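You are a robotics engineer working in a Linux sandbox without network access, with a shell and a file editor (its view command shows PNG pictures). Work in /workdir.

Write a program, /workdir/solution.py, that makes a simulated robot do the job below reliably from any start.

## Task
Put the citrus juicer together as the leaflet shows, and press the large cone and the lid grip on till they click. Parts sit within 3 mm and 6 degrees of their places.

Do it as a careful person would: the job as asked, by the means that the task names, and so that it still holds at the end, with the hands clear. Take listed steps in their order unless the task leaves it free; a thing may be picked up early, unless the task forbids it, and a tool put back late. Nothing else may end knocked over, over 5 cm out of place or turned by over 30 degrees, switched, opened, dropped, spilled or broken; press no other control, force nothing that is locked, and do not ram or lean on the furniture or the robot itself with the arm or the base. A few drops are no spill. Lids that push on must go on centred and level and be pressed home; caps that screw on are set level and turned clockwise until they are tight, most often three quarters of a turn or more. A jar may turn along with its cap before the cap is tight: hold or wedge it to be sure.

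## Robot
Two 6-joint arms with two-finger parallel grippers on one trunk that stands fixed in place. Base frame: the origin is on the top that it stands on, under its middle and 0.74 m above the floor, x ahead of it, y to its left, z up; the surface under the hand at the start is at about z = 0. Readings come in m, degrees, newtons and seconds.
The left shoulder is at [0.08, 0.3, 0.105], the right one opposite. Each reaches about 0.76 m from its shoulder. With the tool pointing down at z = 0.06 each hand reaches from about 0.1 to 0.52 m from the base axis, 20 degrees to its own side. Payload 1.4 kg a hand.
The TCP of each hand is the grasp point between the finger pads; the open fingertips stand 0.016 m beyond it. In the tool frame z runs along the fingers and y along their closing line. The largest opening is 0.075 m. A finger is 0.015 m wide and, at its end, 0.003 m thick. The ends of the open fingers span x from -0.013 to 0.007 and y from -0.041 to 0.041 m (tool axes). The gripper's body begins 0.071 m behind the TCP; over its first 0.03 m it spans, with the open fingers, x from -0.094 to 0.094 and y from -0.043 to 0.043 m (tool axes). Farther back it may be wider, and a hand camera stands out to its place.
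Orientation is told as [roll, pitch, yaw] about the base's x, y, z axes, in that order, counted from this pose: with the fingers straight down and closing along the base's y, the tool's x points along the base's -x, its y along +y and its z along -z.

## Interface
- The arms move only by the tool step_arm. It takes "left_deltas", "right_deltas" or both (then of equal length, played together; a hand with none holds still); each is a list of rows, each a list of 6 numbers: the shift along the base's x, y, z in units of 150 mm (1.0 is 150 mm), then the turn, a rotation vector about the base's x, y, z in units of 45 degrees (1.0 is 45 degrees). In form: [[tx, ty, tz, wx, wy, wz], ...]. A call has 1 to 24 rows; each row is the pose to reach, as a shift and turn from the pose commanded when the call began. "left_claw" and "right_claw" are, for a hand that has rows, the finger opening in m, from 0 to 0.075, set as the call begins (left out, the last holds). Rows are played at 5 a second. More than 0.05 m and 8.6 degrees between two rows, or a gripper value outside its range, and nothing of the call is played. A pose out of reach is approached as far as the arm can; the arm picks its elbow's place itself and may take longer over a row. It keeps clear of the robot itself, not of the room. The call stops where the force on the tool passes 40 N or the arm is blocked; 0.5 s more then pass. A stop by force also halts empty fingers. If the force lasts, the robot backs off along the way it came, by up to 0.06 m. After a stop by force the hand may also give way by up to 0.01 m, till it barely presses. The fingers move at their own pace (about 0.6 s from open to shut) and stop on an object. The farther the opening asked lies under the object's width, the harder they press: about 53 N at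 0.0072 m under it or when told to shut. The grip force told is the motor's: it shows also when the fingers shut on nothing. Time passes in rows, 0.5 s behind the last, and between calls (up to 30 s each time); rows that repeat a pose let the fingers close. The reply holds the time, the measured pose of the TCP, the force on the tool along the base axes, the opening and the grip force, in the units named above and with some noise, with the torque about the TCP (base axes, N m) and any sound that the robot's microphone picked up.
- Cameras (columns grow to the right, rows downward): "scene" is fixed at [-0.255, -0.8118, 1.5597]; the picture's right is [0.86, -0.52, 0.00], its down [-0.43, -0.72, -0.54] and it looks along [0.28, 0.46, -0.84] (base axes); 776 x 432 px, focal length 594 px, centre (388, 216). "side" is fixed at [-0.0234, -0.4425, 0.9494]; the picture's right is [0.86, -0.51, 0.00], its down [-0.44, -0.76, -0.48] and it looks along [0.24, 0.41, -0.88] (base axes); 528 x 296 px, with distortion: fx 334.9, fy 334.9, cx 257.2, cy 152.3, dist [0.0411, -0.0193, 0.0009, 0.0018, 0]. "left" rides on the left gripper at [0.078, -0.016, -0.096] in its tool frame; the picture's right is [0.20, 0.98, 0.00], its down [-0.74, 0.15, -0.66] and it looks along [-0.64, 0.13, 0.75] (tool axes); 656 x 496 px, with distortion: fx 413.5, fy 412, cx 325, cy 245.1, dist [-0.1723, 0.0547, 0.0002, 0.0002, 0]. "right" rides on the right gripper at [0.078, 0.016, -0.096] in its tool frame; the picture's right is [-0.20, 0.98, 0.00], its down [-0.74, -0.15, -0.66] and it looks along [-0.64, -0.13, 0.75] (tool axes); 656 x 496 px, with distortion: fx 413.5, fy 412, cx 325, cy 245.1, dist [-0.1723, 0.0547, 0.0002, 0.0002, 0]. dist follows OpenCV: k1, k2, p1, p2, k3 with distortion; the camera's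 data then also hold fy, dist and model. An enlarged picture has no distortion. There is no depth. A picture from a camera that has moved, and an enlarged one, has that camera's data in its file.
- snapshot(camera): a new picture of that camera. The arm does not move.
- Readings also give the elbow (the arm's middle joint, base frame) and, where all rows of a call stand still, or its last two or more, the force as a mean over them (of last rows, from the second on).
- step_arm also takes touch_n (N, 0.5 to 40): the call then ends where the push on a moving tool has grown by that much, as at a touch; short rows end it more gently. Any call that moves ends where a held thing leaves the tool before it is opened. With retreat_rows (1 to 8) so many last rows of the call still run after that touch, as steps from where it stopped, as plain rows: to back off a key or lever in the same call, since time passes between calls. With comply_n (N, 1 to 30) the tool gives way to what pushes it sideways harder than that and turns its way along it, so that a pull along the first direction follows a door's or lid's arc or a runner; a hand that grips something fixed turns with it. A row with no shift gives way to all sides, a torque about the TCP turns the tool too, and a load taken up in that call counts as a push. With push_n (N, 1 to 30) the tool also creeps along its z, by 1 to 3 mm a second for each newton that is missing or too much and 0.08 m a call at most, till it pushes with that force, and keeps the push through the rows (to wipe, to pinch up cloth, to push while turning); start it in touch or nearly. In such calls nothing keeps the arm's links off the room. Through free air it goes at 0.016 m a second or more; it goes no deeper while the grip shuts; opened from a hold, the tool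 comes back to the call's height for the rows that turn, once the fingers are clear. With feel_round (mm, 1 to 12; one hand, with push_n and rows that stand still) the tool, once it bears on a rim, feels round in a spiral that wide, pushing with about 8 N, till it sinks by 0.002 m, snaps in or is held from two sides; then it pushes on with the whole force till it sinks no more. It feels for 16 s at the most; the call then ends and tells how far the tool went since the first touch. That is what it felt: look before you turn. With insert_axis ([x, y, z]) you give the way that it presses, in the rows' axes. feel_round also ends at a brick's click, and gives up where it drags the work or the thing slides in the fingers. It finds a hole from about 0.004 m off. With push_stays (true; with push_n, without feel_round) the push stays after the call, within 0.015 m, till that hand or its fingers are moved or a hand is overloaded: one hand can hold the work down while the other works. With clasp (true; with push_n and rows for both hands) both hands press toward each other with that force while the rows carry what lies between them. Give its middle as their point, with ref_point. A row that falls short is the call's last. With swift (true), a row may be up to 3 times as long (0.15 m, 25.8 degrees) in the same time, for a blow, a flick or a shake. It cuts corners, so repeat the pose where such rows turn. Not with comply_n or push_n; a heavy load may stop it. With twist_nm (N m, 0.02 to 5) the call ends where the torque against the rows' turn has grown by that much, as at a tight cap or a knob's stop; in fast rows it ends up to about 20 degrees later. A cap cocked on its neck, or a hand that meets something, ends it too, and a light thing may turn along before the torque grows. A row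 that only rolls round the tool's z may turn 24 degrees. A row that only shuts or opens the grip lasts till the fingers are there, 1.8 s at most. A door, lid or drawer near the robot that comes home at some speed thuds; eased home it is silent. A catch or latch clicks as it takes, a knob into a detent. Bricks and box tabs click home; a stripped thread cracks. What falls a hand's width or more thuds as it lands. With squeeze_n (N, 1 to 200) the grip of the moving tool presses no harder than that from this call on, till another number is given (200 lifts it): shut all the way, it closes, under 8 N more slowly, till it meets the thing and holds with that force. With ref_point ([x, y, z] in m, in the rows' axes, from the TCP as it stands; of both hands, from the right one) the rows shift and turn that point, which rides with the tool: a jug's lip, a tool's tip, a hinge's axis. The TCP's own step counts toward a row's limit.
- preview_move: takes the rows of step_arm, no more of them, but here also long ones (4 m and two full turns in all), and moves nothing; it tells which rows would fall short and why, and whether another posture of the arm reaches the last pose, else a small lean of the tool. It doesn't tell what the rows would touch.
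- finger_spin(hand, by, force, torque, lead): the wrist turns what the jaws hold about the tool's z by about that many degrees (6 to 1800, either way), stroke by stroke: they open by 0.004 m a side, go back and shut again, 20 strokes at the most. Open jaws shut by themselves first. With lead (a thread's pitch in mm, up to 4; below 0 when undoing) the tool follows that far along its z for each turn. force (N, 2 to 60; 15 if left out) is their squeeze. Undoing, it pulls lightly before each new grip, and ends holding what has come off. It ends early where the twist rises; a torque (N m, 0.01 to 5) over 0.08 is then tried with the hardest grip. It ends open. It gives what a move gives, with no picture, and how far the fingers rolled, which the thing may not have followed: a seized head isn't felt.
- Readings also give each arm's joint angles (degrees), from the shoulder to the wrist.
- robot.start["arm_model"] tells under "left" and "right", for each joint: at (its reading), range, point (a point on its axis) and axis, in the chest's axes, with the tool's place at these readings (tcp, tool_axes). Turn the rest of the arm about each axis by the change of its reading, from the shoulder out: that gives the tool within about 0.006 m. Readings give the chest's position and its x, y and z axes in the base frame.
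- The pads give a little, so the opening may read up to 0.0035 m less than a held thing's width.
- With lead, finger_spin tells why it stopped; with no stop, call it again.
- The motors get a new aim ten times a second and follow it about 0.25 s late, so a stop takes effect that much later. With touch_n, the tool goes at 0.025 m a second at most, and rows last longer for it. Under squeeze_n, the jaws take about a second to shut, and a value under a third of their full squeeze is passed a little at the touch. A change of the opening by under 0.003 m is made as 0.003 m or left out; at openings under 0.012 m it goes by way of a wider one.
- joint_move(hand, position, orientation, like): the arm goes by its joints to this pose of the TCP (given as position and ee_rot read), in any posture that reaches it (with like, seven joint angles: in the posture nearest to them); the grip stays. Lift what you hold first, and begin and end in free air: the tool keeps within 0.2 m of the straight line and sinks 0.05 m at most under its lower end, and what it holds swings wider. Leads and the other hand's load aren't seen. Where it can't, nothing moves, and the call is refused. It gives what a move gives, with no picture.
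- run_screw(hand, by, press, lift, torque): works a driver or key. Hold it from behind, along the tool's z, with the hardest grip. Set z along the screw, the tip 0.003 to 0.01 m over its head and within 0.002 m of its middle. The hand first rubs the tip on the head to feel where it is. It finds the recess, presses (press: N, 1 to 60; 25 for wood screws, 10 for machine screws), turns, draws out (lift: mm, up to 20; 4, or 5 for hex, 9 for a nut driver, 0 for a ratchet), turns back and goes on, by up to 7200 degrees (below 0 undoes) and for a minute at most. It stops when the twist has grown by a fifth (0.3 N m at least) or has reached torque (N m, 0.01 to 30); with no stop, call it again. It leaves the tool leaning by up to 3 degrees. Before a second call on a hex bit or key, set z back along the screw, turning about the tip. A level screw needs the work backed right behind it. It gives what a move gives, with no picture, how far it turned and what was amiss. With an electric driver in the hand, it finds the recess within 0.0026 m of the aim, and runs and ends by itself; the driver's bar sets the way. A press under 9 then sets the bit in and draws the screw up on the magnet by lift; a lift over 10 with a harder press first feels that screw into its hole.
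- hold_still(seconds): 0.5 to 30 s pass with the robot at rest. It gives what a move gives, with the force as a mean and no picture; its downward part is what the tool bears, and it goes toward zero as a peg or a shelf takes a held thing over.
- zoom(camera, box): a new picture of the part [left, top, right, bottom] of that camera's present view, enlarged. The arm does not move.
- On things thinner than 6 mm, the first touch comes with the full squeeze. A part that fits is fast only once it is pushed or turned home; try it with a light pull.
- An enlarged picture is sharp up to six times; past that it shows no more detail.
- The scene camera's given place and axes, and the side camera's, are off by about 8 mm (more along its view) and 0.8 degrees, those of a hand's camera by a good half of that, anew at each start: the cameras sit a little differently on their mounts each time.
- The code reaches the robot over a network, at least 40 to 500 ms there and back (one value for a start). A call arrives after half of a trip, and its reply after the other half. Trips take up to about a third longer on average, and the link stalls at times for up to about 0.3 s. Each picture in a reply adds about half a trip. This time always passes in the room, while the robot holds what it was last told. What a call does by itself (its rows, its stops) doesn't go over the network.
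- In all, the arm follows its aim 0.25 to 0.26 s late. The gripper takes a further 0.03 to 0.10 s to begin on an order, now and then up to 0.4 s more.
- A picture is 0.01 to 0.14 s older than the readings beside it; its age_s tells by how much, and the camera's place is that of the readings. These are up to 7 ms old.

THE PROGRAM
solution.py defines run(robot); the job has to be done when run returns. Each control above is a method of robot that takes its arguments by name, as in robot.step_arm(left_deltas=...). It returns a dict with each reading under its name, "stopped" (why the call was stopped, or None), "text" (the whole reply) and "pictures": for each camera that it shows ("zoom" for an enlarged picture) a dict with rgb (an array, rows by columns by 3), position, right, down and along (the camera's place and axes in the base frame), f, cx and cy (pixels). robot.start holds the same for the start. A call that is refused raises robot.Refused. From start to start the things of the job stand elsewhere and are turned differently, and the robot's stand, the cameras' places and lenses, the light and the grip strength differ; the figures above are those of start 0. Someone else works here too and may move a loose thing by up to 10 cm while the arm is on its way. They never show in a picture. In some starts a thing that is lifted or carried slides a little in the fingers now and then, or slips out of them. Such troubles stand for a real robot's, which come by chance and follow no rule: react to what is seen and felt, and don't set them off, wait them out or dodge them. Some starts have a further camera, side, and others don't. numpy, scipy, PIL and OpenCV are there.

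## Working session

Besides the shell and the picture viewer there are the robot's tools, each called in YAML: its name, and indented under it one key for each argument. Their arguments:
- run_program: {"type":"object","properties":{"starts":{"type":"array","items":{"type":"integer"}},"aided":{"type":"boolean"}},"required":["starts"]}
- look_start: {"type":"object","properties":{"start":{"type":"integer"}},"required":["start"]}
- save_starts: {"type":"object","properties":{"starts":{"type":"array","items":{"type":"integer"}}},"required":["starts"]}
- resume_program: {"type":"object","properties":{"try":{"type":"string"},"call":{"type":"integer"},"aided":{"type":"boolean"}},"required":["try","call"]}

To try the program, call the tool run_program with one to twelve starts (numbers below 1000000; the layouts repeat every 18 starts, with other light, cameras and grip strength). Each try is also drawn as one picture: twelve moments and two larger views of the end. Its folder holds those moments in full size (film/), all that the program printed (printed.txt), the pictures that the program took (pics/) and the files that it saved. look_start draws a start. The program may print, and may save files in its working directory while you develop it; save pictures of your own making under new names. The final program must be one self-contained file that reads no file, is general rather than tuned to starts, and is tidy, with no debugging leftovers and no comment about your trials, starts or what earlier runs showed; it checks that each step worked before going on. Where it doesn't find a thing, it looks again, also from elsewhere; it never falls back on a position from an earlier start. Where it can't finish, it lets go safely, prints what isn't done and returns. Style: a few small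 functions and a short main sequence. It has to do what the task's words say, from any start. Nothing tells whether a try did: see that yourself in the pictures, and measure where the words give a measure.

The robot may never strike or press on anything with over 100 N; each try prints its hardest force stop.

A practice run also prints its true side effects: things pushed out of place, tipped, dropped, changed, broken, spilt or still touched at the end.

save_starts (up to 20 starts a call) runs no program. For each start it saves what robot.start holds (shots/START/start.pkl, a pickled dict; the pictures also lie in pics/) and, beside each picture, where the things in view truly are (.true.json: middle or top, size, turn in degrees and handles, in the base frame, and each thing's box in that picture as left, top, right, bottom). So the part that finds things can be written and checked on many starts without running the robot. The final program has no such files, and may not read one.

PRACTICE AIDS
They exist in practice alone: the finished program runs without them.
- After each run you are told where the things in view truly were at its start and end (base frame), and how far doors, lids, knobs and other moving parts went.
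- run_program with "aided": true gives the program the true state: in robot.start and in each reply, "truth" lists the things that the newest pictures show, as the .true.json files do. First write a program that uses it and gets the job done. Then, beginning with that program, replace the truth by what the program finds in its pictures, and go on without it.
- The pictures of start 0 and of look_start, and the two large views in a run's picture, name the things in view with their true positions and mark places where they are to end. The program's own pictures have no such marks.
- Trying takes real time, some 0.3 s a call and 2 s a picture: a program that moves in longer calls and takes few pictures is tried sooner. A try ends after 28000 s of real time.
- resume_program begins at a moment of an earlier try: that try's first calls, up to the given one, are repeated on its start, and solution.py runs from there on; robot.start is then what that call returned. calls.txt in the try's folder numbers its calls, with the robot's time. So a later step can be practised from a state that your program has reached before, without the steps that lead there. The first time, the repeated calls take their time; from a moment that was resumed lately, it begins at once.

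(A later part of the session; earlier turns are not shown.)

```bash
cd /workdir; cat src/a_*.py src/b_*.py
```

```text
"""Put the citrus juicer together with two arms.

Every part is found by fitting its outline to the pictures of the hand cameras. One Kalman filter
holds the parts' poses and the errors of the arms' readings. One arm carries each part to the
juicer while the other watches from the side; the part is lined up by both cameras, lowered by
touch, and checked before the next one is fetched.
"""
import contextlib
import itertools
from collections import namedtuple

import cv2
import numpy as np
from numpy.linalg import inv, norm
from scipy.linalg import block_diag
from scipy.spatial import ConvexHull
from scipy.spatial.transform import Rotation

X, Y, Z = np.eye(3)
DEG = np.pi / 180
RANDOM = np.random.default_rng(0)


class Setback(Exception):
    """A step did not work out."""


# ---------------------------------------------------------------- geometry

def unit(v):
    return v / np.maximum(norm(v, axis=-1, keepdims=True), 1e-12)


def skew(v):
    return np.cross(np.eye(3), np.asarray(v)[..., None, :])


def pose(turn=(0, 0, 0), shift=(0, 0, 0)):
    """4 x 4 poses from rotation vectors and shifts."""
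    turn, shift = np.broadcast_arrays(np.asarray(turn, float), shift)
    k, angle = skew(unit(turn)), norm(turn, axis=-1)[..., None, None]
    at = np.zeros(turn.shape[:-1] + (4, 4))
    at[..., :3, :3] = np.eye(3) + np.sin(angle) * k + (1 - np.cos(angle)) * k @ k
    at[..., :3, 3], at[..., 3, 3] = shift, 1
    return at


def framed(axes, origin):
    """The pose with these three axes."""
    return pose(Rotation.from_matrix(np.transpose(axes)).as_rotvec(), origin)


def raised(at, height):
    return pose(shift=np.multiply.outer(height, Z)) @ at


def apply(at, points):
    return points @ at[:3, :3].T + at[:3, 3]


def change(before, after):
    """Shifts and rotation vectors that lead from poses to poses."""
    turn = after[..., :3, :3] @ before[..., :3, :3].swapaxes(-1, -2)
    turn = Rotation.from_matrix(turn.reshape(-1, 3, 3)).as_rotvec().reshape(turn.shape[:-1])
    return np.concatenate([after[..., :3, 3] - before[..., :3, 3], turn], -1)


def changed(at, step, centre=None):
    """The pose after shifts and turns about a point, by default its origin."""
    centre = at[:3, 3] if centre is None else centre
    return pose(step[..., 3:], centre + step[..., :3]) @ pose(shift=-centre) @ at


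def adjoint(at):
    """Maps a small shift and turn in a frame's own axes to the world's axes and origin."""
    turn = at[:3, :3]
    return np.block([[turn, skew(at[:3, 3]) @ turn], [np.zeros((3, 3)), turn]])


def angle_between(a, b):
    return np.arctan2(norm(np.cross(a, b)), a @ b)


def turn_between(a, b):
    return unit(np.cross(a, b)) * angle_between(a, b)


def pointing(bearing, tilt):
    """Tool poses whose fingers lean by tilt from straight down toward a bearing."""
    return pose(np.multiply.outer(bearing, Z)) @ pose(np.multiply.outer(np.pi - tilt, Y))


def grid(*values):
    """All combinations of the values, one array for each."""
    return [a.ravel() for a in np.meshgrid(*values, indexing='ij')]


class Solid:
    """The convex hull of some corners."""

    def __init__(self, corners):
        hull = ConvexHull(corners)
        self.corners, self.planes = corners[hull.vertices], np.unique(hull.equations.round(6), axis=0)
        shares = np.array([(i, j, 4 - i - j) for i in range(5) for j in range(5 - i)]) / 4
        self.skin = np.unique((shares @ corners[hull.simplices]).reshape(-1, 3).round(4), axis=0)

    def gaps(self, points):
        return (points @ self.planes[:, :3].T + self.planes[:, 3]).max(-1)

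    def hides(self, points, eye):
        near, far = (p @ self.planes[:, :3].T + self.planes[:, 3] - .001 for p in (points, eye))
        cut = near / np.where(near == far, 1e-9, near - far)
        enter = np.where(near > 0, np.where(far < 0, cut, 2), 0).max(-1)
        return enter < np.where((far > 0) & (near <= 0), cut, 1).min(-1)


def box(*spans):
    return Solid(np.column_stack(grid(*spans)) / 1000)


class Shape:
    """A solid of revolution. outline: (radius, height, weight of that ring as an edge) in mm, from
    the bottom outward, up and inward again. lines: further edges, as (weight, chain of points).
    sure: the least share of its edges that a picture of it shows. tube: its lines are this thick."""

    def __init__(self, outline, lines=(), sure=.5, clear=False, smooth=True, tube=0, tint=None):
        outline = np.array(outline, float)
        self.rz, self.weights = outline[:, :2] / 1000, outline[:, 2]
        self.sure, self.clear, self.smooth, self.tube, self.keyed = sure, clear, smooth, tube / 1000, bool(lines)
        self.radius, self.height = self.rz.max(0)
        self.size, self.tint = max(self.radius, self.height / 2), tint
        self.grain = np.clip(self.radius / 16, .0015, .003)
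        self.normals = unit(np.diff(self.rz, axis=0)[:, ::-1] * [1, -1])
        chains = [(weight, np.array(chain) / 1000) for weight, chain in lines]
        self.lines = [(weight, a, b) for weight, chain in chains for a, b in zip(chain, chain[1:])]
        self.skin = self.surface()
        ways = np.vstack([self.ring(1, z, 12, 0)[:, :3] for z in (-3, 0, 3)])
        self.hull = Solid(self.skin[(self.skin @ ways.T).argmax(0)])
        self.envelope = np.vstack([self.ring(norm(self.skin[:, :2], axis=1).max() + .008, z, 12, 0)[:, :3]
                                   for z in (-.008, self.height + .008)])

    def surface(self):
        """Points all over the shape."""
        rz = np.vstack([np.linspace(a, b, int(norm(b - a) / .008) + 2)[:-1]
                        for a, b in zip(self.rz, self.rz[1:])])
        rings = [self.ring(r, z, int(r * 700) + 6, 0)[:, :3] for r, z in rz]
        lines = [np.linspace(a, b, 5) + way * self.tube / 2 for _, a, b in self.lines for way in (X, Y, Z, -Y, -Z)]
        return np.vstack(lines if self.tube else rings + lines[::5])

    @staticmethod
    def ring(r, z, count, weight):
        a = np.linspace(0, 2 * np.pi, count, endpoint=False)
        c, s, one = np.cos(a), np.sin(a), np.ones(count)
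        return np.c_[r * c, r * s, z * one, -s, c, 0 * one, weight * one]

    def edges(self, eye):
        """Points, directions and weights of the edges for an eye, all in the shape's frame."""
        gap = self.size / 14
        found = []
        for i, ((r, z), weight) in enumerate(zip(self.rz, self.weights)):
            ring = self.ring(r, z, int(np.clip(2 * np.pi * r / gap, 30, 80)), weight)
            if self.smooth and not self.clear and 0 < i < len(self.normals):
                sight = np.c_[unit(ring[:, :2]) @ eye[:2] - r, eye[2] - ring[:, 2]]
                ring[(sight @ self.normals[i - 1]) * (sight @ self.normals[i]) < 0, 6] = 1
            found.append(ring[ring[:, 6] > 0])
        for weight, a, b in self.straight_edges(eye):
            count = max(int(norm(b - a) / gap + .8), 2)
            along = (np.arange(count)[:, None] + .5) / count
            found.append(np.c_[a + along * (b - a), np.tile(np.r_[unit(b - a), weight], (count, 1))])
        found = np.vstack(found)
        if not self.clear:
            found = found[~self.hides(found[:, :3], eye)]
        return found[:, :3], found[:, 3:6], found[:, 6]

    def straight_edges(self, eye):
        """Its lines, and those along which its outer faces turn away from the eye."""
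        if self.tube:
            return [(weight, *(np.array([a, b]) + side * self.tube * unit(np.cross(b - a, eye - a))))
                    for weight, a, b in self.lines for side in (.5, -.5)]
        lines = list(self.lines)
        for a, b, (nr, nz) in zip(self.rz, self.rz[1:], self.normals):
            c = (nr * a[0] - nz * (eye[2] - a[1])) / max(nr * np.hypot(*eye[:2]), 1e-9)
            if self.smooth and nr > .1 and abs(c) < 1:
                for t in np.arctan2(eye[1], eye[0]) + np.array([1, -1]) * np.arccos(c):
                    lines.append((1, *(np.array([r * np.cos(t), r * np.sin(t), z]) for r, z in (a, b))))
        return lines

    def hides(self, points, eye):
        """Which of the points lie behind the solid."""
        ray = unit(eye - points)
        p = points + ray * .0012 + unit(points * [1, 1, 0]) * 5e-5
        (r0, z0), (r1, z1) = self.rz[:-1].T, self.rz[1:].T
        z1 = np.where(z1 == z0, z0 + 1e-6, z1)
        slope = (r1 - r0) / (z1 - z0)
        r, dr = r0 + slope * (p[:, 2:] - z0), slope * ray[:, 2:]
        a = (ray[:, :2] ** 2).sum(1)[:, None] - dr * dr
        b = (ray[:, :2] * p[:, :2]).sum(1)[:, None] - r * dr
        c = (p[:, :2] ** 2).sum(1)[:, None] - r * r
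        hidden = np.zeros(len(p), bool)
        with np.errstate(invalid='ignore', divide='ignore'):
            for sign in (1, -1):
                t = (-b + sign * np.sqrt(b * b - a * c)) / a
                z = p[:, 2:] + t * ray[:, 2:]
                hidden |= ((t > 0) & ((z - z0) * (z - z1) <= 0)).any(1)
        return hidden

    def middle(self, at):
        return apply(at, Z * self.height / 2)

    def sample(self, at):
        """Some sixty points of its skin."""
        return apply(at, self.skin[::len(self.skin) // 60 + 1])

    def resting(self, tilt, bearing=0.):
        """The pose in which it lies on the table, tilted toward a bearing, with its middle over the origin."""
        at = pose(Z * bearing) @ pose(Y * tilt)
        return pose(shift=-np.r_[self.middle(at)[:2], apply(at, self.skin)[:, 2].min()]) @ at

    def tilts(self):
        """The tilts other than upright at which it can lie."""
        hull = ConvexHull(np.vstack([self.rz, self.rz * [-1, 1]]))
        centre, found = np.array([0, self.skin[:, 2].mean()]), []
        for (a, b), (nr, nz, _) in zip(hull.points[hull.simplices], hull.equations):
            if nr > -1e-6 and nz > -.99 and -.1 < (centre - a) @ (b - a) / norm(b - a) ** 2 < 1.1 and norm(b - a) > .009:
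                found.append(np.arctan2(abs(nr), -nz))
        return found


# ---------------------------------------------------------------- the parts and the hand (mm)

def hexagon(across, z):
    corners = np.arange(30, 391, 60) * DEG
    return np.c_[np.cos(corners), np.sin(corners), np.ones(7)] * [across / 3 ** .5, across / 3 ** .5, z]


# tints: the logarithms of red to green and of green to blue, and how far each may be off
GREEN, YELLOW, ORANGE = ((-.45, .6), (.25, .4)), ((.2, 1.2), (.17, .55)), ((.62, .85), (.2, .4))

BASE = Shape([(0, 0, 0), (73, 0, 0), (73.6, 3, 1), (74.4, 10, 1), (75, 19, 0), (68.7, 55.3, 1),
              (12.7, 55.3, 1), (12.7, 73.4, 0), (11.5, 75, .5), (0, 75, 0)])
SOCKET = Shape([(0, 0, 0), (12.7, 0, 1), (12.7, 18.1, .3), (11.5, 19.7, .5), (0, 19.7, 0)],
               lines=[(2, hexagon(13, 19.7))], sure=.35)
SHAFT = Shape([(0, 0, 0), (6, 3, 0), (6, 105, 0), (4, 108, 0), (0, 108, 0)], smooth=False,
              lines=[(1, pair) for pair in zip(hexagon(12, 3)[:6], hexagon(12, 105))]
              + [(1, hexagon(8, 108)), (1, hexagon(12, 105))])
HOLDER = Shape([(0, 0, 0), (10.5, 0, 1), (10.5, 25, 1), (7.5, 25, 0), (7.5, 0, 0)])
RACKED_SHAFT = Shape([(0, 0, 0), (10.5, 0, .5), (10.5, 25, .5), (6.6, 25, 0), (6.6, 105, 0), (4, 108, .5), (0, 108, 0)])
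JUG = Shape([(14.4, 0, .3), (66.1, 0, 1), (76.5, 84.5, 1), (74.1, 84.5, 1), (63.6, 3.8, 1),
             (17.2, 3.8, .5), (17.2, 53.6, 1), (14.4, 53.6, .5)], sure=.3, clear=True)
HANDLE = Shape([(0, 0, 0), (60, 84, 0)], clear=True, tube=11, sure=.3,
               lines=[(1, [(77, 0, 71), (98, 0, 71), (108, 0, 60), (103, 0, 32), (92, 0, 23), (71, 0, 23)])])
COLLAR = Shape([(7.85, 8.3, 0), (17.6, 8.3, 0), (17.6, 0, 1), (22.5, 0, 1), (22.5, 12.8, 1), (7.85, 12.8, 1),
                (7.85, 8.3, 1)], tint=GREEN)
STRAINER = Shape([(7.6, 0, 0), (61.4, 0, 1), (72, 14, 0), (72, 20.4, 0), (79.5, 20.4, 1), (79.5, 40, 1),
                  (76.5, 40, 1), (76.5, 26.4, .5), (68.9, 25, 0), (68.9, 13, .5), (59, 2.8, 0),
                  (7.6, 2.8, 1), (7.6, 0, 0)])
DISC = Shape([(0, 0, 0), (54, 0, 1), (54, 2.4, 1), (16, 2.6, .5), (16, 16.5, 1), (7.7, 16.5, 1), (7.7, 0, 0)],
             tint=YELLOW)
SMALL_CONE = Shape([(0, 0, 0), (27.5, 0, 1), (27.5, 2.5, 1), (21.5, 2.5, .3), (21.4, 11.5, 0), (19, 24.4, 0),
                    (10.7, 39.6, 0), (3.3, 46.2, 0), (0, 46.2, 0)], tint=YELLOW)
LARGE_CONE = Shape([(0, 0, 0), (29.5, 0, 1), (29.5, 11.2, .3), (25.8, 27.7, 0), (15.5, 47.3, 0),
                    (2.8, 58.4, 0), (0, 58.4, 0)], tint=ORANGE)
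LID = Shape([(80.5, 0, 0), (83.5, .3, 1), (83.5, 10.1, 1), (76.4, 12.9, .5), (66.2, 40.5, .5), (40, 57.6, .5),
             (15.1, 58.5, 0), (15.1, 60.8, 1), (6.7, 60.8, .5), (6.7, 74, 1), (0, 74, 0)], sure=.4, clear=True)
GRIP = Shape([(0, 13, 0), (7, 13, 0), (7, 0, 1), (12.1, 0, 1), (12.1, 7, 0), (13.2, 7, .1), (16.6, 11.7, .2),
              (16.6, 21.8, 1), (0, 21.8, 0)], tint=ORANGE)

# pinch: radius, height and width of the place where it is held. host: the part that it goes onto.
# entry, seat: heights of its foot over the base's foot where it meets its host and where it ends.
Design = namedtuple('Design', 'name shape pinch host entry seat click weight', defaults=(False, .2))
STEPS = [Design('drive shaft', SHAFT, (0, .085, .012), 'socket', .075, .055),
         Design('jug', JUG, (0, .043, .0344), 'drive shaft', .163, .0553, weight=2.5),
         Design('collar', COLLAR, (0, .009, .045), 'drive shaft', .1565, .1022),
         Design('strainer', STRAINER, (.078, .035, .003), 'drive shaft', .163, .1195, weight=1),
         Design('pulp disc', DISC, (0, .0116, .032), 'drive shaft', .163, .1232),
         Design('small cone', SMALL_CONE, (0, .014, .042), 'drive shaft', .163, .1394),
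         Design('large cone', LARGE_CONE, (0, .009, .059), 'small cone', .185, .1433, click=True),
         Design('lid', LID, (0, .07, .0134), 'strainer', .161, .153, weight=1),
         Design('lid grip', GRIP, (0, .017, .0332), 'lid', .227, .214, click=True)]

FINGER_EDGE = np.array([(6.5, 18.3, -38), (6.2, 7.55, -11.7), (5.9, 2.8, 15.7), (5.5, .2, 16), (-5.4, .2, 15.9),
                        (-18.2, .2, 1.5), (-50, 2.2, -35)])
OPEN_FINGERS = Shape([(0, -20, 0), (20, 0, 0)], clear=True, smooth=False,
                     lines=[(1, (FINGER_EDGE + [0, 37.5, 0]) * [1, side, 1]) for side in (1, -1)])
FINGER = np.array([(6, 0, 16), (6, 3, 16), (-6, 0, 16), (-6, 3, 16), (9, 26, -52), (-50, 15, -38),
                   (9, 0, -71), (9, 27, -71), (-82, 0, -71), (-82, 27, -71)]) / 1000
FINGERS = [Solid(FINGER * [1, side, 1]) for side in (1, -1)]
HAND = [box((-94, 10), (-50, 50), (-101, -66)), box((-80, -8), (-35, 35), (-140, -100)),
        box((-125, 0), (-50, 50), (-280, -135))]
CAMERA = box((-15, 15), (-15, 15), (-22, 6))
LINK = box((-32, 32), (-32, 32), (-32, 32))
POST = Shape([(0, 0, 0), (50, 0, 0), (30, 100, 0), (30, 500, 0)])
PAD = .011
WIDEST = .075
```

```bash
cd /workdir; cat src/c_*.py src/d_*.py
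```

```text
# ---------------------------------------------------------------- fitting shapes to pictures

Edges = namedtuple('Edges', 'points uv normal weight pull')
Fit = namedtuple('Fit', 'score at cov edges')


class View:
    """A pinhole camera, the things that may stand in its way, and perhaps its picture."""

    def __init__(self, at, f, centre, size, rgb=None):
        self.at, self.f, self.centre, self.size, self.rgb = at, f, np.array(centre), np.array(size), rgb
        self.blockers, self.maps = [], {}
        if rgb is not None:
            self.smooth = cv2.GaussianBlur(rgb.astype(np.float32), (0, 0), 1.)

    def project(self, points):
        local = apply(inv(self.at), points)
        return self.centre + self.f * local[..., :2] / np.maximum(local[..., 2:], .001)

    def depth(self, point):
        return (point - self.at[:3, 3]) @ self.at[:3, 2]

    def along(self, shape, at, across, deep):
        """Covariance of a pose that is known within across, but within deep along the line of sight."""
        ray = unit(shape.middle(at) - self.at[:3, 3])
        return loose(across, 6 * DEG) + block_diag(np.outer(ray, ray) * deep ** 2, np.zeros((3, 3)))

    def frames(self, points, margin=0.):
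        """Which points lie within the picture, or within a margin of it."""
        slack = margin * self.f / np.maximum(self.depth(points), .1)[:, None]
        return (abs(self.project(points) - self.size / 2) < self.size / 2 - 4 + slack).all(1)

    def shows(self, points):
        free = self.frames(points)
        for solid, at in self.blockers:
            back = inv(at)
            free[free] = ~solid.hides(apply(back, points[free]), apply(back, self.at[:3, 3]))
        return free

    def sample(self, uv):
        return cv2.remap(self.smooth, uv.astype(np.float32), None, cv2.INTER_LINEAR,
                         borderMode=cv2.BORDER_REPLICATE)

    def edges(self, shape, at):
        """The edges of a shape that the view shows. pull: how far each moves along its normal
        for a shift and a turn of the shape about its middle."""
        points, ways, weights = shape.edges(apply(inv(at), self.at[:3, 3]))
        points, ways = apply(at, points), ways @ at[:3, :3].T
        free = self.shows(points)
        points, ways, weights = points[free], ways[free], weights[free]
        uv = self.project(points)
        tangent = (self.project(points + 1e-5 * ways) - uv) / 1e-5
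        normal = unit(tangent[:, ::-1] * [1, -1])
        pull = np.stack([((self.project(points + 1e-5 * e) - uv) * normal).sum(1) / 1e-5 for e in (X, Y, Z)], 1)
        weights = weights * np.minimum(1, 2 * norm(tangent, axis=1) / norm(pull, axis=1))
        return Edges(points, uv, normal, weights, np.c_[pull, np.cross(points - shape.middle(at), pull)])

    def edge_maps(self, scale):
        """For twelve directions, where an edge across that direction stands out in the picture, shrunk by scale."""
        if scale not in self.maps:
            small = cv2.resize(self.smooth, None, fx=scale, fy=scale, interpolation=cv2.INTER_AREA)
            gx, gy = (cv2.Sobel(small, cv2.CV_32F, i, 1 - i) / 8 for i in (1, 0))
            total = (gx * gx + gy * gy).sum(2)
            strength = total / (total + (small.mean(2) + 20) / 16)
            ways = [np.float32(((gx * np.cos(a) + gy * np.sin(a)) ** 2).sum(2) / (total + 1e-6)) ** 8 * strength
                    for a in np.arange(12) * 15 * DEG]
            self.maps[scale] = np.pad([cv2.GaussianBlur(way, (0, 0), 1) - cv2.GaussianBlur(way, (0, 0), 3)
                                       for way in ways], ((0, 0), (1, 1), (1, 1)))
        return self.maps[scale]

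    def matches(self, shape, at, shifts):
        """Roughly how well the shape's edges match the picture at each shift from a pose."""
        edges, depth = self.edges(shape, at), self.depth(shape.middle(at))
        if edges.weight.sum() < 10 or depth < .05:
            return np.zeros(len(shifts))
        scale = min(1., 2 ** (np.round(2 * np.log2(depth / (self.f * shape.grain))) / 2))
        maps, every = self.edge_maps(scale), slice(None, None, len(edges.uv) // 120 + 1)
        uv = (self.project(edges.points[every] + shifts[:, None]) + .5) * scale + 1
        u, v = np.clip(uv, 0, np.array(maps.shape[:0:-1]) - 1).astype(int).transpose(2, 0, 1)
        way = np.round(np.arctan2(*edges.normal[every].T[::-1]) / (15 * DEG)).astype(int) % 12
        return maps[way, v, u] @ edges.weight[every] / edges.weight[every].sum()

    def tinted(self, shape, uv):
        """How near the picture's colour at these pixels is to the shape's, from 0 to 1."""
        if shape.tint is None:
            return np.ones(uv.shape[:-1])
        levels = np.log(self.sample(uv) + 8)
        return np.exp(-.5 * (((levels[..., :2] - levels[..., 1:] - shape.tint[0]) / shape.tint[1]) ** 2).sum(-1) ** 2)

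    def overlap(self, shape, at):
        """How well a shape's silhouette and the patch of its colour cover each other, from 0 to 1."""
        if shape.tint is None:
            return 1.
        outline = self.project(apply(at, shape.skin))
        spread = np.linspace(-.65, .65, 50) * np.ptp(outline, axis=0).max()
        uv = (outline.min(0) + outline.max(0)) / 2 + np.column_stack(grid(spread, spread))
        inside = (np.c_[uv, np.ones(len(uv))] @ ConvexHull(outline).equations.T).max(1) < 0
        colour = self.tinted(shape, uv[None])[0] > .4
        return (inside & colour).sum() / (inside | colour).sum()


def edge_peaks(view, uv, normal, reach, count):
    """Offsets along the normals and strengths (0 to 1) of the picture's edges near each pixel."""
    offsets = np.arange(-reach - 2, reach + 3.)
    tangent = normal[:, ::-1] * [1, -1]
    line = uv[:, None] + offsets[:, None] * normal[:, None]
    strips = np.stack([view.sample(line + k * tangent[:, None]) for k in (-3, -1, 1, 3)])
    level = np.sqrt(strips.mean((0, 3))[:, 1:-1] + 20) / 12
    rise = norm((strips[:, :, 2:] - strips[:, :, :-2]).mean(0), axis=2) / 2 / level
    drift = norm((strips[2:] - strips[:2]).mean(0)[:, 1:-1], axis=2) / 4 / level
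    left, mid, right = rise[:, :-2], rise[:, 1:-1], rise[:, 2:]
    peak = (mid >= left) & (mid > right) & (mid > 2 * drift[:, 1:-1])
    where = offsets[2:-2] + .5 * (left - right) / np.minimum(left - 2 * mid + right, -1e-6)
    strength = peak * (mid ** 2 / (mid ** 2 + 4) + .02 * np.log1p(mid)) / 1.08
    best = np.argsort(-strength, axis=1)[:, :count]
    return np.take_along_axis(where, best, 1), np.take_along_axis(strength, best, 1)


def agreement(moves, where, strength, width):
    """For trial moves of the edge points: the support by the best edge of the picture, and its offset."""
    support = strength * np.exp(-.5 * ((where - moves[..., None]) / width) ** 2)
    best = support.argmax(-1)[..., None]
    return support.max(-1), np.take_along_axis(np.broadcast_to(where, support.shape), best, -1)[..., 0]


def fit(view, shape, guess, doubt):
    """Fit a shape's edges to a view, from a guess with this covariance of shift and turn.
    The score is the share of the edges that were found."""
    root = np.linalg.cholesky(doubt)
    at, done, fine = guess, np.zeros(6), max(.8, view.f / 2500)
    for trials, scale in ((120, 1), (40, .3), (1, 0), (1, 0)):
        _, uv, normal, weight, pull = view.edges(shape, at)
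        if weight.sum() < 10:
            return Fit(0, guess, doubt, 0)
        pull = pull @ root
        play = np.percentile(norm(pull, axis=1), 80) * scale
        where, strength = edge_peaks(view, uv, normal, int(np.clip(2.5 * play, 4, 90)), 8 if scale else 3)
        steps = RANDOM.normal(size=(trials, 6)) * scale * (np.arange(trials) > 0)[:, None]
        for width in np.geomspace(max(play / 3, 1.5 * fine), fine, 7):
            support, offset = agreement(steps @ pull.T, where, strength, width)
            w = support * weight / (3 * width) ** 2
            info = (w[:, None] * pull.T) @ pull + np.eye(6)
            steps = np.linalg.solve(info, ((w * offset) @ pull - done)[..., None])[..., 0]
        score = agreement(steps @ pull.T, where, strength, 1.3 * fine)[0] @ weight / weight.sum()
        best = np.argmax(score - .004 * ((steps + done) ** 2).sum(1))
        at, done = changed(at, root @ steps[best], shape.middle(at)), done + steps[best]
    return Fit(score[best], at, root @ inv(info[best]) @ root.T, weight.sum())


def peaks(scores, places, apart, count):
    """The indices of the best scores whose places lie well apart."""
    scores, found = scores.copy(), []
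    while len(found) < count and scores.max() > 0:
        found.append(scores.argmax())
        scores[norm(places - places[found[-1]], axis=1) < apart] = 0
    return found


def likely_shifts(view, shape, guess, reach):
    """Three poses, shifted across the view by up to reach, at which the shape's edges match best."""
    steps = np.arange(-reach, reach, 1.2 * shape.grain)
    shifts = np.column_stack(grid(steps, steps)) @ view.at[:3, :2].T
    return [pose(shift=shifts[i]) @ guess for i in peaks(view.matches(shape, guess, shifts), shifts, .008, 3)]


def loose(shift, turn):
    """Covariance of a pose that is known this well."""
    return np.diag(np.r_[[shift] * 3, [turn] * 3] ** 2)


def best_fit(fits):
    return max(fits, key=lambda found: found.score)


# ---------------------------------------------------------------- what is known

class Belief:
    """A Kalman filter over the errors of all poses. An owner's sway is the Jacobian of its pose."""

    def __init__(self):
        self.cov, self.owners = np.zeros((0, 0)), []

    def enrol(self, owner, spread):
        owner.slots = len(self.cov) + np.arange(len(spread))
        self.cov = block_diag(self.cov, np.diag(np.square(spread)))
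        self.owners.append(owner)

    def widen(self, slots, spread, keep=1.):
        self.cov[slots] *= keep
        self.cov[:, slots] *= keep
        self.cov[slots, slots] += np.square(spread)

    def surprise(self, jacobian, miss, noise):
        return miss @ np.linalg.solve(jacobian @ self.cov @ jacobian.T + noise, miss)

    def update(self, jacobian, miss, noise):
        total = jacobian @ self.cov @ jacobian.T + noise
        gain = np.linalg.solve(total, jacobian @ self.cov).T
        self.cov -= gain @ total @ gain.T
        self.cov = (self.cov + self.cov.T) / 2
        for owner in self.owners:
            owner.correct(gain[owner.slots] @ miss)


class Placed:
    """Something whose pose is known relative to its carrier: an arm, a part, or None for the table."""

    def __init__(self, belief, spread, carrier=None, local=None):
        self.belief, self.carrier, self.local = belief, carrier, local
        belief.enrol(self, spread)

    def place(self):
        return self.carrier.place() @ self.local if self.carrier else self.local

    def sway(self):
        sway = self.carrier.sway() if self.carrier else np.zeros((6, len(self.belief.cov)))
        sway[:, self.slots] += adjoint(self.place())
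        return sway

    def correct(self, step):
        if self.local is not None:
            self.local = self.local @ pose(step[3:], step[:3])

    def put(self, at):
        self.local = inv(self.carrier.place()) @ at if self.carrier else at


class Part(Placed):
    """A shape, and what is known of its pose."""

    def __init__(self, belief, name, shape, design=None, carrier=None, local=None):
        super().__init__(belief, np.full(6, 2e-4), carrier, local)
        self.name, self.shape, self.design, self.trust = name, shape, design, 0.

    @property
    def known(self):
        return self.local is not None and (not isinstance(self.carrier, Part) or self.carrier.known)

    def middle(self):
        return self.shape.middle(self.place())

    def sample(self):
        return self.shape.sample(self.place())

    def forget(self):
        self.carrier = self.local = None

    def unsettle(self, shift, turn, keep=1.):
        self.belief.widen(self.slots, [shift] * 3 + [turn] * 3, keep)

    def hand_to(self, carrier):
        """From now on it moves with another carrier."""
        at, before = self.place(), self.sway()
        self.carrier = carrier
        self.put(at)
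        transfer = np.eye(len(self.belief.cov))
        transfer[self.slots] += adjoint(inv(at)) @ (before - self.sway())
        self.belief.cov = transfer @ self.belief.cov @ transfer.T

    def lies_at(self, height, give, level=None):
        """Tell the belief how high its lowest point is, within give, and that it is upright within level."""
        at = self.place()
        jacobian = (adjoint(pose(shift=-at[:3, 3])) @ self.sway())[2:5]
        miss = np.r_[height - apply(at, self.shape.skin)[:, 2].min(), turn_between(at[:3, 2], Z)[:2]]
        self.belief.update(jacobian, miss, np.diag([give, level or 99, level or 99]) ** 2)


def camera_pose(picture):
    return framed([picture[axis] for axis in ('right', 'down', 'along')], picture['position'])


class Eye(Placed):
    """A camera, on an arm or fixed in the room."""

    def __init__(self, cell, name, arm=None):
        super().__init__(cell.belief, np.array([.008, .008, .012, .014, .014, .014]) * (.57 if arm else 1), arm)
        self.cell, self.name, self.lens = cell, name, cell.robot.start['pictures'][name]
        self.size = np.array(self.lens['rgb'].shape[1::-1])
        self.put(camera_pose(self.lens))
        self.as_read = self.local

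    def picture(self, points=None):
        """A picture without distortion, enlarged to these points."""
        low, high = np.zeros(2), self.size
        if points is not None:
            local = apply(inv(self.place()), points)
            ray = np.clip(local[:, :2] / np.maximum(local[:, 2:], .01), -1, 1)
            r2, (k1, k2) = (ray ** 2).sum(1, keepdims=True), self.lens.get('dist', (0, 0))[:2]
            uv = ray * (1 + k1 * r2 + k2 * r2 ** 2) * self.lens['f'] + [self.lens['cx'], self.lens['cy']]
            half = self.size / 2 * np.clip((np.ptp(uv, axis=0) / self.size).max(), 1 / 6, 1)
            centre = np.clip((uv.min(0) + uv.max(0)) / 2, half, self.size - half)
            low, high = centre - half, centre + half
        shot = self.cell.call('zoom', camera=self.name, box=[int(v) for v in (*low, *high)])['pictures']['zoom']
        if self.carrier:
            self.carrier.note(camera_pose(shot) @ inv(self.as_read), self.carrier.joints)
        return View(self.place(), shot['f'], (shot['cx'] - .5, shot['cy'] - .5), shot['rgb'].shape[1::-1], shot['rgb'])

    def aim(self, view, part):
        """Bring a view's pose and blockers up to date for a look at a part."""
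        view.at, view.blockers = self.place(), self.cell.blockers(self, part)

    def jacobian(self, part):
        """How the errors shift and turn a part as this camera sees it."""
        return adjoint(pose(shift=-part.middle())) @ (part.sway() - self.sway())

    def doubt(self, part):
        jacobian = self.jacobian(part)
        return jacobian @ self.belief.cov @ jacobian.T

    def surround(self, part, margin):
        """Points around all the room that a part may take up."""
        margin += 2.5 * np.sqrt(np.diag(self.doubt(part))[:3].max())
        ways = np.vstack([np.eye(3), -np.eye(3)]) * margin
        return (apply(part.place(), part.shape.hull.corners)[:, None] + ways).reshape(-1, 3)

    def look(self, *parts, reach=0.):
        """Measure parts in one close picture, seeking them within reach of where they are expected.
        Tells whether it shows the last of them."""
        view = self.picture(np.vstack([self.surround(part, .004 + reach / 2) for part in parts]))
        return [self.measure(view, part, reach) for part in parts][-1]

    def measure(self, view, part, reach=0.):
        self.aim(view, part)
        shape, guess, doubt = part.shape, part.place(), 3 * self.doubt(part) + loose(.001, DEG)
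        spread = np.sqrt(np.diag(doubt)[:3].max())
        found = fit(view, shape, guess, doubt)
        if spread > .008 or (reach and found.score < shape.sure + .15):
            guesses = likely_shifts(view, shape, guess, min(max(reach, 1.5 * spread), .1))
            found = best_fit([found] + [fit(view, shape, at, view.along(shape, at, .006, spread)) for at in guesses])
        return self.absorb(part, found)

    def absorb(self, part, found):
        """Let a fit correct the belief, if it is good enough to be the part."""
        if found.score < part.shape.sure:
            return False
        middle = part.shape.middle(found.at)
        miss = np.r_[middle - part.middle(), change(part.place(), found.at)[3:]]
        ray = middle - self.place()[:3, 3]
        noise = found.cov + loose(2.5e-4, .4 * DEG) + block_diag(np.outer(ray, ray) * .007 ** 2, np.zeros((3, 3)))
        if not part.shape.keyed:
            noise[3:, 3:] += np.outer(found.at[:3, 2], found.at[:3, 2])
        if self.belief.surprise(self.jacobian(part), miss, noise) > 20:
            part.unsettle(norm(miss[:3]), norm(miss[3:]))
        self.belief.update(self.jacobian(part), miss, noise)
        return True

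    def find_turn(self, part, period):
        """Find how a part is turned about its axis."""
        view = self.picture(apply(part.place(), part.shape.envelope))
        self.aim(view, part)
        doubt, axis = 3 * self.doubt(part) + loose(.001, DEG), part.place()[:3, 2]
        doubt[3:, 3:] += np.outer(axis, axis) * (5 * DEG) ** 2
        found = best_fit(fit(view, part.shape, part.place() @ pose(Z * turn), doubt)
                         for turn in np.arange(0, period, 10 * DEG))
        if found.score >= part.shape.sure:
            part.local = part.local @ pose(Z * change(np.eye(4), inv(part.place()) @ found.at)[5])
            self.belief.widen(part.slots[5:], .2, 0)
        return self.absorb(part, found)
```

```bash
cd /workdir; cat src/e_*.py src/f_*.py
```

```text
# ---------------------------------------------------------------- the arms

JOINTS = [0, 1, 3, 4, 5, 6]
FRICTION = np.array([.33, .8, .75, .7, .6, .55]) * DEG
STIFFNESS = np.array([80, 80, 80, 10, 10, 10])
SLACK = np.array([.12, .12, .15, .25, .25, .25]) * DEG
ELBOW_STRAIGHT = 20 * DEG


class Chain:
    """The kinematics of an arm as its readings have them."""

    def __init__(self, start, side):
        model, chest = start['arm_model'][side], framed(start['chest axes'], start['chest position'])
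        self.zero, self.limits = np.radians(model['at'])[JOINTS], np.radians(model['range'])[JOINTS]
        self.limits[2, 0] = ELBOW_STRAIGHT
        self.points = apply(chest, np.array(model['point'])[JOINTS])
        self.axes = unit(np.array(model['axis'])[JOINTS]) @ chest[:3, :3].T
        self.tool = chest @ framed(model['tool_axes'], model['tcp'])
        self.screws = np.zeros((6, 4, 4))
        self.screws[:, :3, :3], self.screws[:, :3, 3] = skew(self.axes), np.cross(self.points, self.axes)

    def forward(self, joints):
        """Tool poses, joint axes and joint places."""
        angles = (joints - self.zero)[..., None, None]
        links = np.eye(4) + np.sin(angles) * self.screws + (1 - np.cos(angles)) * (self.screws @ self.screws)
        for i in range(1, 6):
            links[..., i, :, :] = links[..., i - 1, :, :] @ links[..., i, :, :]
        axes, points = ((links[..., :3, :3] @ v[..., None])[..., 0] for v in (self.axes, self.points))
        return links[..., 5, :, :] @ self.tool, axes, points + links[..., :3, 3]

    def solve(self, goals, seed=None):
        """Joint angles for tool poses, and how far they are from their limits (-1: out of reach)."""
        joints = np.tile(self.zero if seed is None else seed, goals.shape[:-2] + (1,))
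        if seed is None:
            wrist = goals[..., :3, 3] - .16 * goals[..., :3, 2] - self.points[0]
            joints[..., 0] = np.arctan2(wrist[..., 1], wrist[..., 0]) * self.axes[0, 2]
        for _ in range(16):
            at, axes, points = self.forward(joints)
            miss = change(at, goals) * [1, 1, 1, .2, .2, .2]
            if abs(miss).max() < 2e-5:
                break
            pull = np.concatenate([np.cross(axes, at[..., None, :3, 3] - points), .2 * axes], -1)
            step = np.linalg.solve(pull @ pull.swapaxes(-1, -2) + 1e-5 * np.eye(6), pull @ miss[..., None])[..., 0]
            step /= np.maximum(1, 2 * abs(step).max(-1, keepdims=True))
            joints = np.clip(joints + step, *self.limits.T)
        room = np.minimum(joints - self.limits[:, 0], self.limits[:, 1] - joints).min(-1)
        return joints, np.where(norm(miss, axis=-1) < .001, room, -1)


class Arm:
    """An arm. Its true pose is its reading with the errors of its stand and of its joints."""

    def __init__(self, cell, side):
        self.cell, self.side, self.chain = cell, side, Chain(cell.robot.start, side)
        self.shoulder, self.joints, self.load = self.chain.points[0], self.chain.zero, None
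        self.stand, self.offsets, self.slack = np.eye(4), np.zeros(6), np.zeros(6)
        cell.belief.enrol(self, np.r_[[.004] * 3, [.01] * 3, [.012] * 3, [.04] * 3, SLACK])
        self.read(cell.robot.start)
        self.aimed, self.eye = self.joints, Eye(cell, side, self)
        self.fingers = Part(cell.belief, 'fingers', OPEN_FINGERS, carrier=self, local=np.eye(4))

    def read(self, reply):
        turn = Rotation.from_euler('xyz', reply[self.side + '_ee_rot'], degrees=True).as_rotvec()
        at = pose(turn, reply[self.side + '_position']) @ pointing(0, 0)
        self.note(at, np.radians(reply[self.side + '_joint angles'])[JOINTS])
        self.opening = reply[self.side + '_grip_width']

    def note(self, at, joints):
        """Take in a new reading of the tool's pose. The joints' slack changes as they move."""
        joints = self.chain.solve(at, joints)[0]
        keep = np.exp(-max(norm(joints - self.joints) - .002, 0) / .4)
        self.cell.belief.widen(self.slots[12:], SLACK * np.sqrt(1 - keep ** 2), keep)
        self.joints, self.slack = joints, self.slack * keep

    def posture(self, joints):
        """True tool pose, joint axes and joint places for these readings."""
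        at, axes, points = self.chain.forward(joints + self.offsets + self.slack)
        return self.stand @ at, axes @ self.stand[:3, :3].T, apply(self.stand, points)

    def place(self):
        return self.posture(self.joints)[0]

    def solve(self, goals, near=False):
        """Readings that bring the tool truly to these poses, and their room to the limits."""
        error = self.offsets + self.slack
        joints, room = self.chain.solve(inv(self.stand) @ goals, self.joints + error if near else None)
        return joints - error, room - abs(error[2])

    def sway(self):
        _, axes, points = self.posture(self.joints)
        turns = np.c_[np.cross(points, axes), axes].T
        sway = np.zeros((6, len(self.cell.belief.cov)))
        sway[:, self.slots] = np.hstack([adjoint(pose(shift=self.shoulder)), turns, turns])
        return sway

    def correct(self, step):
        self.stand = changed(self.stand, step[:6], self.shoulder)
        self.offsets, self.slack = self.offsets + step[6:12], self.slack + step[12:]

    def bearing(self, point):
        return np.arctan2(*(point - self.shoulder)[1::-1])

    def turned(self, joints, outward):
        """A posture, turned by an angle from straight ahead toward the arm's own side."""
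        return np.r_[np.sign(self.shoulder[1]) * self.chain.axes[0, 2] * outward, joints[1:]]

    def solids(self, opening):
        """Fingers, hand and camera, each with its pose in the tool's frame."""
        fingers = [(finger, pose(shift=Y * side * opening / 2)) for finger, side in zip(FINGERS, (1, -1))]
        return fingers + [(solid, np.eye(4)) for solid in HAND] + [(CAMERA, self.eye.local)]

    def body(self):
        """The solids of the hand and the links, each with its pose."""
        tool, _, pivots = self.posture(self.joints)
        links = [Solid(np.vstack([a + LINK.corners, b + LINK.corners])) for a, b in zip(pivots, pivots[1:4])]
        return [(solid, tool @ at) for solid, at in self.solids(self.opening)] + [(link, np.eye(4)) for link in links]

    def command(self, aims, opening=None, **options):
        """Send the joints' aims, one for each row."""
        aims = np.clip(aims, *(self.chain.limits + [DEG / 2, -DEG / 2]).T)
        if opening is not None:
            options[self.side + '_claw'] = float(np.clip(opening, 0, WIDEST))
        for rows in np.array_split(aims, (len(aims) + 23) // 24):
            poses = self.chain.forward(np.vstack([self.aimed, rows]))[0]
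            deltas = change(poses[0], poses[1:]) / np.repeat([.15, 45 * DEG], 3)
            reply = self.cell.call('step_arm', **{self.side + '_deltas': deltas.tolist()}, **options)
            stop = reply['stopped'] or ('out of reach' in reply['text'] and 'a pose is out of reach')
            self.aimed = self.joints if stop else rows[-1]
            if self.load and self.opening < .6 * self.load.design.pinch[2] - .001:
                part, self.load = self.load, None
                part.forget()
                raise Setback(f'the {part.name} slipped out')
            if stop:
                raise Setback(stop)

    def play(self, path, opening=None, **options):
        """Follow a path of readings, each joint aimed past it by what its friction holds back."""
        weight = self.load.design.weight if self.load else 0
        lead, aims = self.aimed - self.joints - self.strain(self.joints, weight), []
        low, high = np.clip(lead, -1.4 * FRICTION, -FRICTION), np.clip(lead, FRICTION, 1.4 * FRICTION)
        for step, joints in zip(np.diff([self.joints, *path], axis=0), path):
            lead = np.clip(lead + 10 * step, low, high)
            aims.append(joints + lead + self.strain(joints, weight))
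        self.command(self.ramp(aims[0])[:-1] + aims, opening, **options)

    def strain(self, joints, force):
        """How far past a posture the soft joints are aimed to bear a downward force at the pads."""
        tool, axes, points = self.chain.forward(joints)
        return np.cross(axes, apply(tool, PAD * Z) - points)[:, 2] * force / STIFFNESS

    def ramp(self, aim):
        """Small steps from the last aim to another."""
        return list(np.linspace(self.aimed, aim, int(abs(aim - self.aimed).sum() / (4 * DEG)) + 2)[1:])

    def trace(self, poses, **options):
        path, room = self.solve(poses, near=True)
        if room[-1] < -.5:
            raise Setback('a pose is out of reach')
        self.play(path, **options)

    def glide(self, goal, stride=.012, **options):
        """Move the tool in a straight line."""
        step = change(self.place(), goal)
        count = int(max(norm(step[:3]) / stride, norm(step[3:]) / (3 * DEG))) + 2
        self.trace(changed(self.place(), np.outer(np.arange(1, count + 1) / count, step)), **options)

    def settle(self, goal, within):
        """Glide to a pose, and take out what friction leaves across by the two finest joints."""
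        for _ in range(7):
            tool, axes, points = self.posture(self.joints)
            miss = change(tool, goal)
            if norm(miss[:2]) > .004 or abs(miss[2]) > 2 * within or norm(miss[3:]) > 1.5 * DEG:
                self.glide(goal, .008)
            elif norm(miss[:2]) > within:
                pull = np.cross(axes, tool[:3, 3] - points)[:, :2] * np.c_[[.4, 0, 0, 1, .3, 0]]
                step = pull @ np.linalg.solve(pull.T @ pull + .0002 * np.eye(2), miss[:2]) * [.4, 0, 0, 1, .3, 0]
                self.play(self.joints + np.outer([.5, 1], step))
            else:
                break

    def relax(self):
        self.command(self.ramp(self.joints) + [self.joints])

    def grip(self, opening, **options):
        """Rest where the arm is, and move the fingers."""
        self.command(self.ramp(self.joints) + [self.joints] * 5, opening, **options)

    def bear_down(self, tool, force):
        """Push the pads straight down from a tool pose, by the give of the joints."""
        joints = self.solve(tool, near=True)[0]
        lead = self.strain(joints, -force)
        aim = joints + lead + np.clip(lead, -FRICTION, FRICTION)
        self.command(self.ramp(aim) + [aim])


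# ---------------------------------------------------------------- the cell, and planning in it

BOARD = .008
PERCHES = np.radians([(0, -15, 80, 80, 90, 0), (0, 2, 72, 62, 90, 0)])


class Cell:
    """The robot and the parts."""

    def __init__(self, robot):
        self.robot, self.belief = robot, Belief()
        self.arms, self.scene = [Arm(self, 'left'), Arm(self, 'right')], Eye(self, 'scene')
        self.base = Part(self.belief, 'motor base', BASE)
        self.steps = [Part(self.belief, design.name, design.shape, design) for design in STEPS]
        self.shaft, self.jug = self.steps[:2]
        self.socket = Part(self.belief, 'socket', SOCKET, carrier=self.base, local=raised(np.eye(4), .0553))
        self.handle = Part(self.belief, 'handle', HANDLE, carrier=self.jug)
        self.holder = Part(self.belief, 'holder', RACKED_SHAFT)
        self.parts = [self.base, *self.steps, self.socket, self.handle, self.holder]
        self.stack, self.clicks = [self.base], 0

    def call(self, control, **arguments):
        try:
            reply = getattr(self.robot, control)(**arguments)
        except self.robot.Refused as refusal:
            raise Setback(str(refusal)) from None
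        self.clicks += any(sound in reply.get('heard', '') for sound in ('snap', 'click'))
        if control != 'zoom':
            for arm in self.arms:
                arm.read(reply)
        return reply

    def other(self, arm):
        return self.arms[arm is self.arms[0]]

    def host(self, part):
        return next(p for p in self.parts if p.name == part.design.host)

    def blockers(self, eye, part, own=True):
        """The arms and parts that may hide a part from a camera."""
        if part and part.shape is OPEN_FINGERS:
            return []
        arms = [solid for arm in self.arms for solid in arm.body()[:3 * own if arm.eye is eye else None]]
        return arms + [(p.shape, p.place()) for p in [self.base, *self.steps, self.holder]
                       if p.known and p is not part and not p.shape.clear
                       and not (part is self.socket and p is self.base)]


class Room:
    """The free room for an arm. Parts that it works on may come closer; so may a load's foot."""

    def __init__(self, arm, close=(), absent=(), alone=False):
        cell, self.arm = arm.cell, arm
        known = [p for p in cell.parts if p.known]
        carried = [p for p in known if arm in (p.carrier, getattr(p.carrier, 'carrier', None))]
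        self.load = [(p.shape.hull, inv(arm.place()) @ p.place()) for p in carried if p not in absent]
        clouds = [(apply(p.place(), p.shape.skin), .01 * (p in close)) for p in known
                  if p not in carried and p not in absent]
        post = np.mean([a.shoulder for a in cell.arms], 0) * [0, 1, 0] - .03 * X
        clouds.append((apply(pose(shift=post), POST.skin), 0))
        if not alone:
            other = cell.other(arm)
            clouds += [(apply(at, solid.skin), -.015) for solid, at in other.body()]
        self.points = np.vstack([points for points, _ in clouds])
        self.spare = np.concatenate([np.full(len(points), spare) for points, spare in clouds])
        self.front = max([p.middle()[0] + p.shape.radius for p in known if p not in carried] + [.48])

    def clearance(self, joints, opening, floor=BOARD):
        """The least gap between the arm and anything else. floor: how low the fingers may come."""
        tool, _, pivots = self.arm.posture(joints)
        near = norm(self.points - apply(tool, -.08 * Z), axis=1) < .26
        own = np.vstack([np.linspace(pivots[0] * [1, 1, 0], pivots[0] + .05 * Z, 6), np.linspace(*pivots[1:3], 10)])
        points, spare = np.vstack([self.points[near], own]), np.r_[self.spare[near], [-.046] * 6, [-.038] * 10]
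        gaps = []
        for i, (solid, at) in enumerate(self.arm.solids(opening) + self.load):
            corners = apply(tool @ at, solid.corners)
            gaps += [(solid.gaps(apply(inv(tool @ at), points)) + spare).min(),
                     corners[:, 2].min() - (floor if i < 2 else max(floor, BOARD)),
                     (self.front + .03 + .35 * corners[:, 2] - corners[:, 0]).min()]
        for a, b in zip(pivots[1:3], pivots[2:4]):
            along = np.clip((self.points - a) @ (b - a) / norm(b - a) ** 2, 0, 1)
            gaps.append((norm(self.points - a - along[:, None] * (b - a), axis=1) + self.spare).min() - .035)
        return min(gaps)


def sweep(arm, start, end):
    """A gentle path in the joints from one posture to another."""
    poses = arm.chain.forward(np.linspace(start, end, 11))[0]
    steps = change(poses[:-1], poses[1:])
    count = int(16 * max(norm(steps[:, :3], axis=1).max() / .04, norm(steps[:, 3:], axis=1).max() / (6 * DEG))) + 3
    return start + np.outer(1 - np.cos(np.pi * np.arange(1, count + 1) / count), end - start) / 2


def travel(arm, goal, opening=None):
    """Go to a posture by the first way that is free: directly or by raised postures."""
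    room, start = Room(arm), arm.joints
    width = max(arm.opening, opening or 0)
    wanted = min(.025, room.clearance(start, width), room.clearance(goal, width)) - .002
    ways = [[], [np.r_[start[0], goal[1:]]], [np.r_[goal[0], start[1:]]]]
    for headings in ([(start[0] + goal[0]) / 2], [start[0]], [goal[0]], [start[0], goal[0]]):
        ways += [[np.r_[heading, perch[1:]] for heading in headings] for perch in PERCHES]
    best, best_gap = None, -np.inf
    for way in ways:
        stops = [start, *way, goal]
        path = np.vstack([sweep(arm, a, b) for a, b in zip(stops, stops[1:])])
        gap = min(room.clearance(joints, width) for joints in path)
        if gap > best_gap + .002:
            best, best_gap = path, gap
        if gap >= wanted:
            break
    if best_gap < min(wanted, .005):
        raise Setback('no way is free')
    arm.play(best, opening)


def park(arm):
    goal = arm.turned(PERCHES[0], 20 * DEG)
    if norm(arm.joints - goal) > .15:
        travel(arm, goal, None if arm.load else WIDEST)


def viewpoint(arm, points, part=None, slope=45 * DEG, distance=.28, aside=0., clear=.03, alone=False):
    """The posture from which the camera best shows these points, near the wished slope, distance
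    and bearing of its look, and how far it falls short of that."""
    target, room, eye = points.mean(0), Room(arm, alone=alone), arm.eye
    sight = unit(eye.local[:3, 2] - .33 * eye.local[:3, 1])
    turn, tilt, length = grid(np.arange(-60, 61, 15) * DEG, np.arange(-20, 66, 10) * DEG,
                              distance * np.array([.65, .8, 1, 1.2, 1.45, 1.75]))
    tools = pointing(arm.bearing(target) + turn, tilt)
    tools[:, :3, 3] = target - (tools[:, :3, :3] @ (eye.local[:3, 3] + np.outer(length, sight))[..., None])[..., 0]
    joints, leeway = arm.solve(tools)
    cost = abs(np.arcsin(-tools[:, 2, :3] @ sight) - slope) + abs(np.log(length / distance)) + .5 * abs(turn - aside)
    blockers, best, best_cost = arm.cell.blockers(eye, part, own=False), None, np.inf
    floor = .05 if all(p.known for p in arm.cell.steps) else .1
    for i in np.argsort(cost):
        if cost[i] < best_cost and leeway[i] > 5 * DEG and room.clearance(joints[i], WIDEST, floor) > clear:
            view = View(tools[i] @ eye.local, .87 * eye.lens['f'], eye.size / 2, eye.size)
            view.blockers = [(solid, tools[i] @ at) for solid, at in arm.solids(WIDEST)[:3]] + blockers
            total = cost[i] + 2 * (1 - view.shows(points).mean())
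            if total < best_cost:
                best, best_cost = joints[i], total
    return best_cost, best


def view_from(arm, points, part=None, **wishes):
    """Go where the camera shows these points. Tells whether there is such a place."""
    joints = viewpoint(arm, points, part, **wishes)[1]
    if joints is not None:
        travel(arm, joints, WIDEST)
    return joints is not None


def inspect(cell, part, **wishes):
    """Bring the hand camera that can see a part best to it, and return that camera."""
    arm = min(cell.arms, key=lambda arm: viewpoint(arm, part.sample(), part, alone=True, **wishes)[0])
    park(cell.other(arm))
    view_from(arm, part.sample(), part, **wishes)
    return arm.eye


LEANS = np.arange(-180, 180, 5) * DEG


def span(part):
    """How wide the fingers open to take a part."""
    return min(part.design.pinch[2] + .02, WIDEST)


def grasps(part, spins):
    """Tool poses in a part's frame: for each side and lean, at each spin about its axis."""
    radius, height, _ = part.design.pinch
    side, lean, spin = grid([1, -1] if radius else [0], LEANS, spins)
    pads = pose(np.outer(spin, Z)) @ pose(shift=np.outer(side * radius, Y) + height * Z)
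    return (pads @ pointing(0, lean) @ pose(shift=-PAD * Z)).reshape(-1, len(spins), 4, 4)


def ratings(room, part, at, rise, spins):
    """For each side and lean: how well the arm holds the part at this pose and rise above it
    (0: not at all, 1: easily), and the best tool pose."""
    arm, tools = room.arm, at @ grasps(part, spins)
    floor = apply(at, part.shape.skin)[:, 2].min() - .012
    rating = np.zeros(tools.shape[:2])
    tried = np.argwhere((tools[..., 2, 2] < -.15) & (abs(tools[..., 2, 1]) < .45))
    joints, leeway = arm.solve(raised(tools[tuple(tried.T)][:, None], np.array([0, rise])))
    ease = np.minimum(leeway.min(1) / (15 * DEG), 1) - .06 * norm(joints[:, 0, 4:] - [np.pi / 2, 0], axis=1) \
        - .1 * joints[:, 0, 1].clip(0) ** 2 - .35 * np.arccos(-tools[tuple(tried.T)][:, 2, 2]) ** 2
    for k in np.argsort(-ease):
        if ease[k] > max(rating[tried[k, 0]].max(), .1):
            gap = min(room.clearance(q, span(part), floor) for q in joints[k])
            rating[tuple(tried[k])] = max(min(ease[k], ease[k] * gap / .012), 0)
    return rating.max(1), tools[np.arange(len(tools)), rating.argmax(1)]
```

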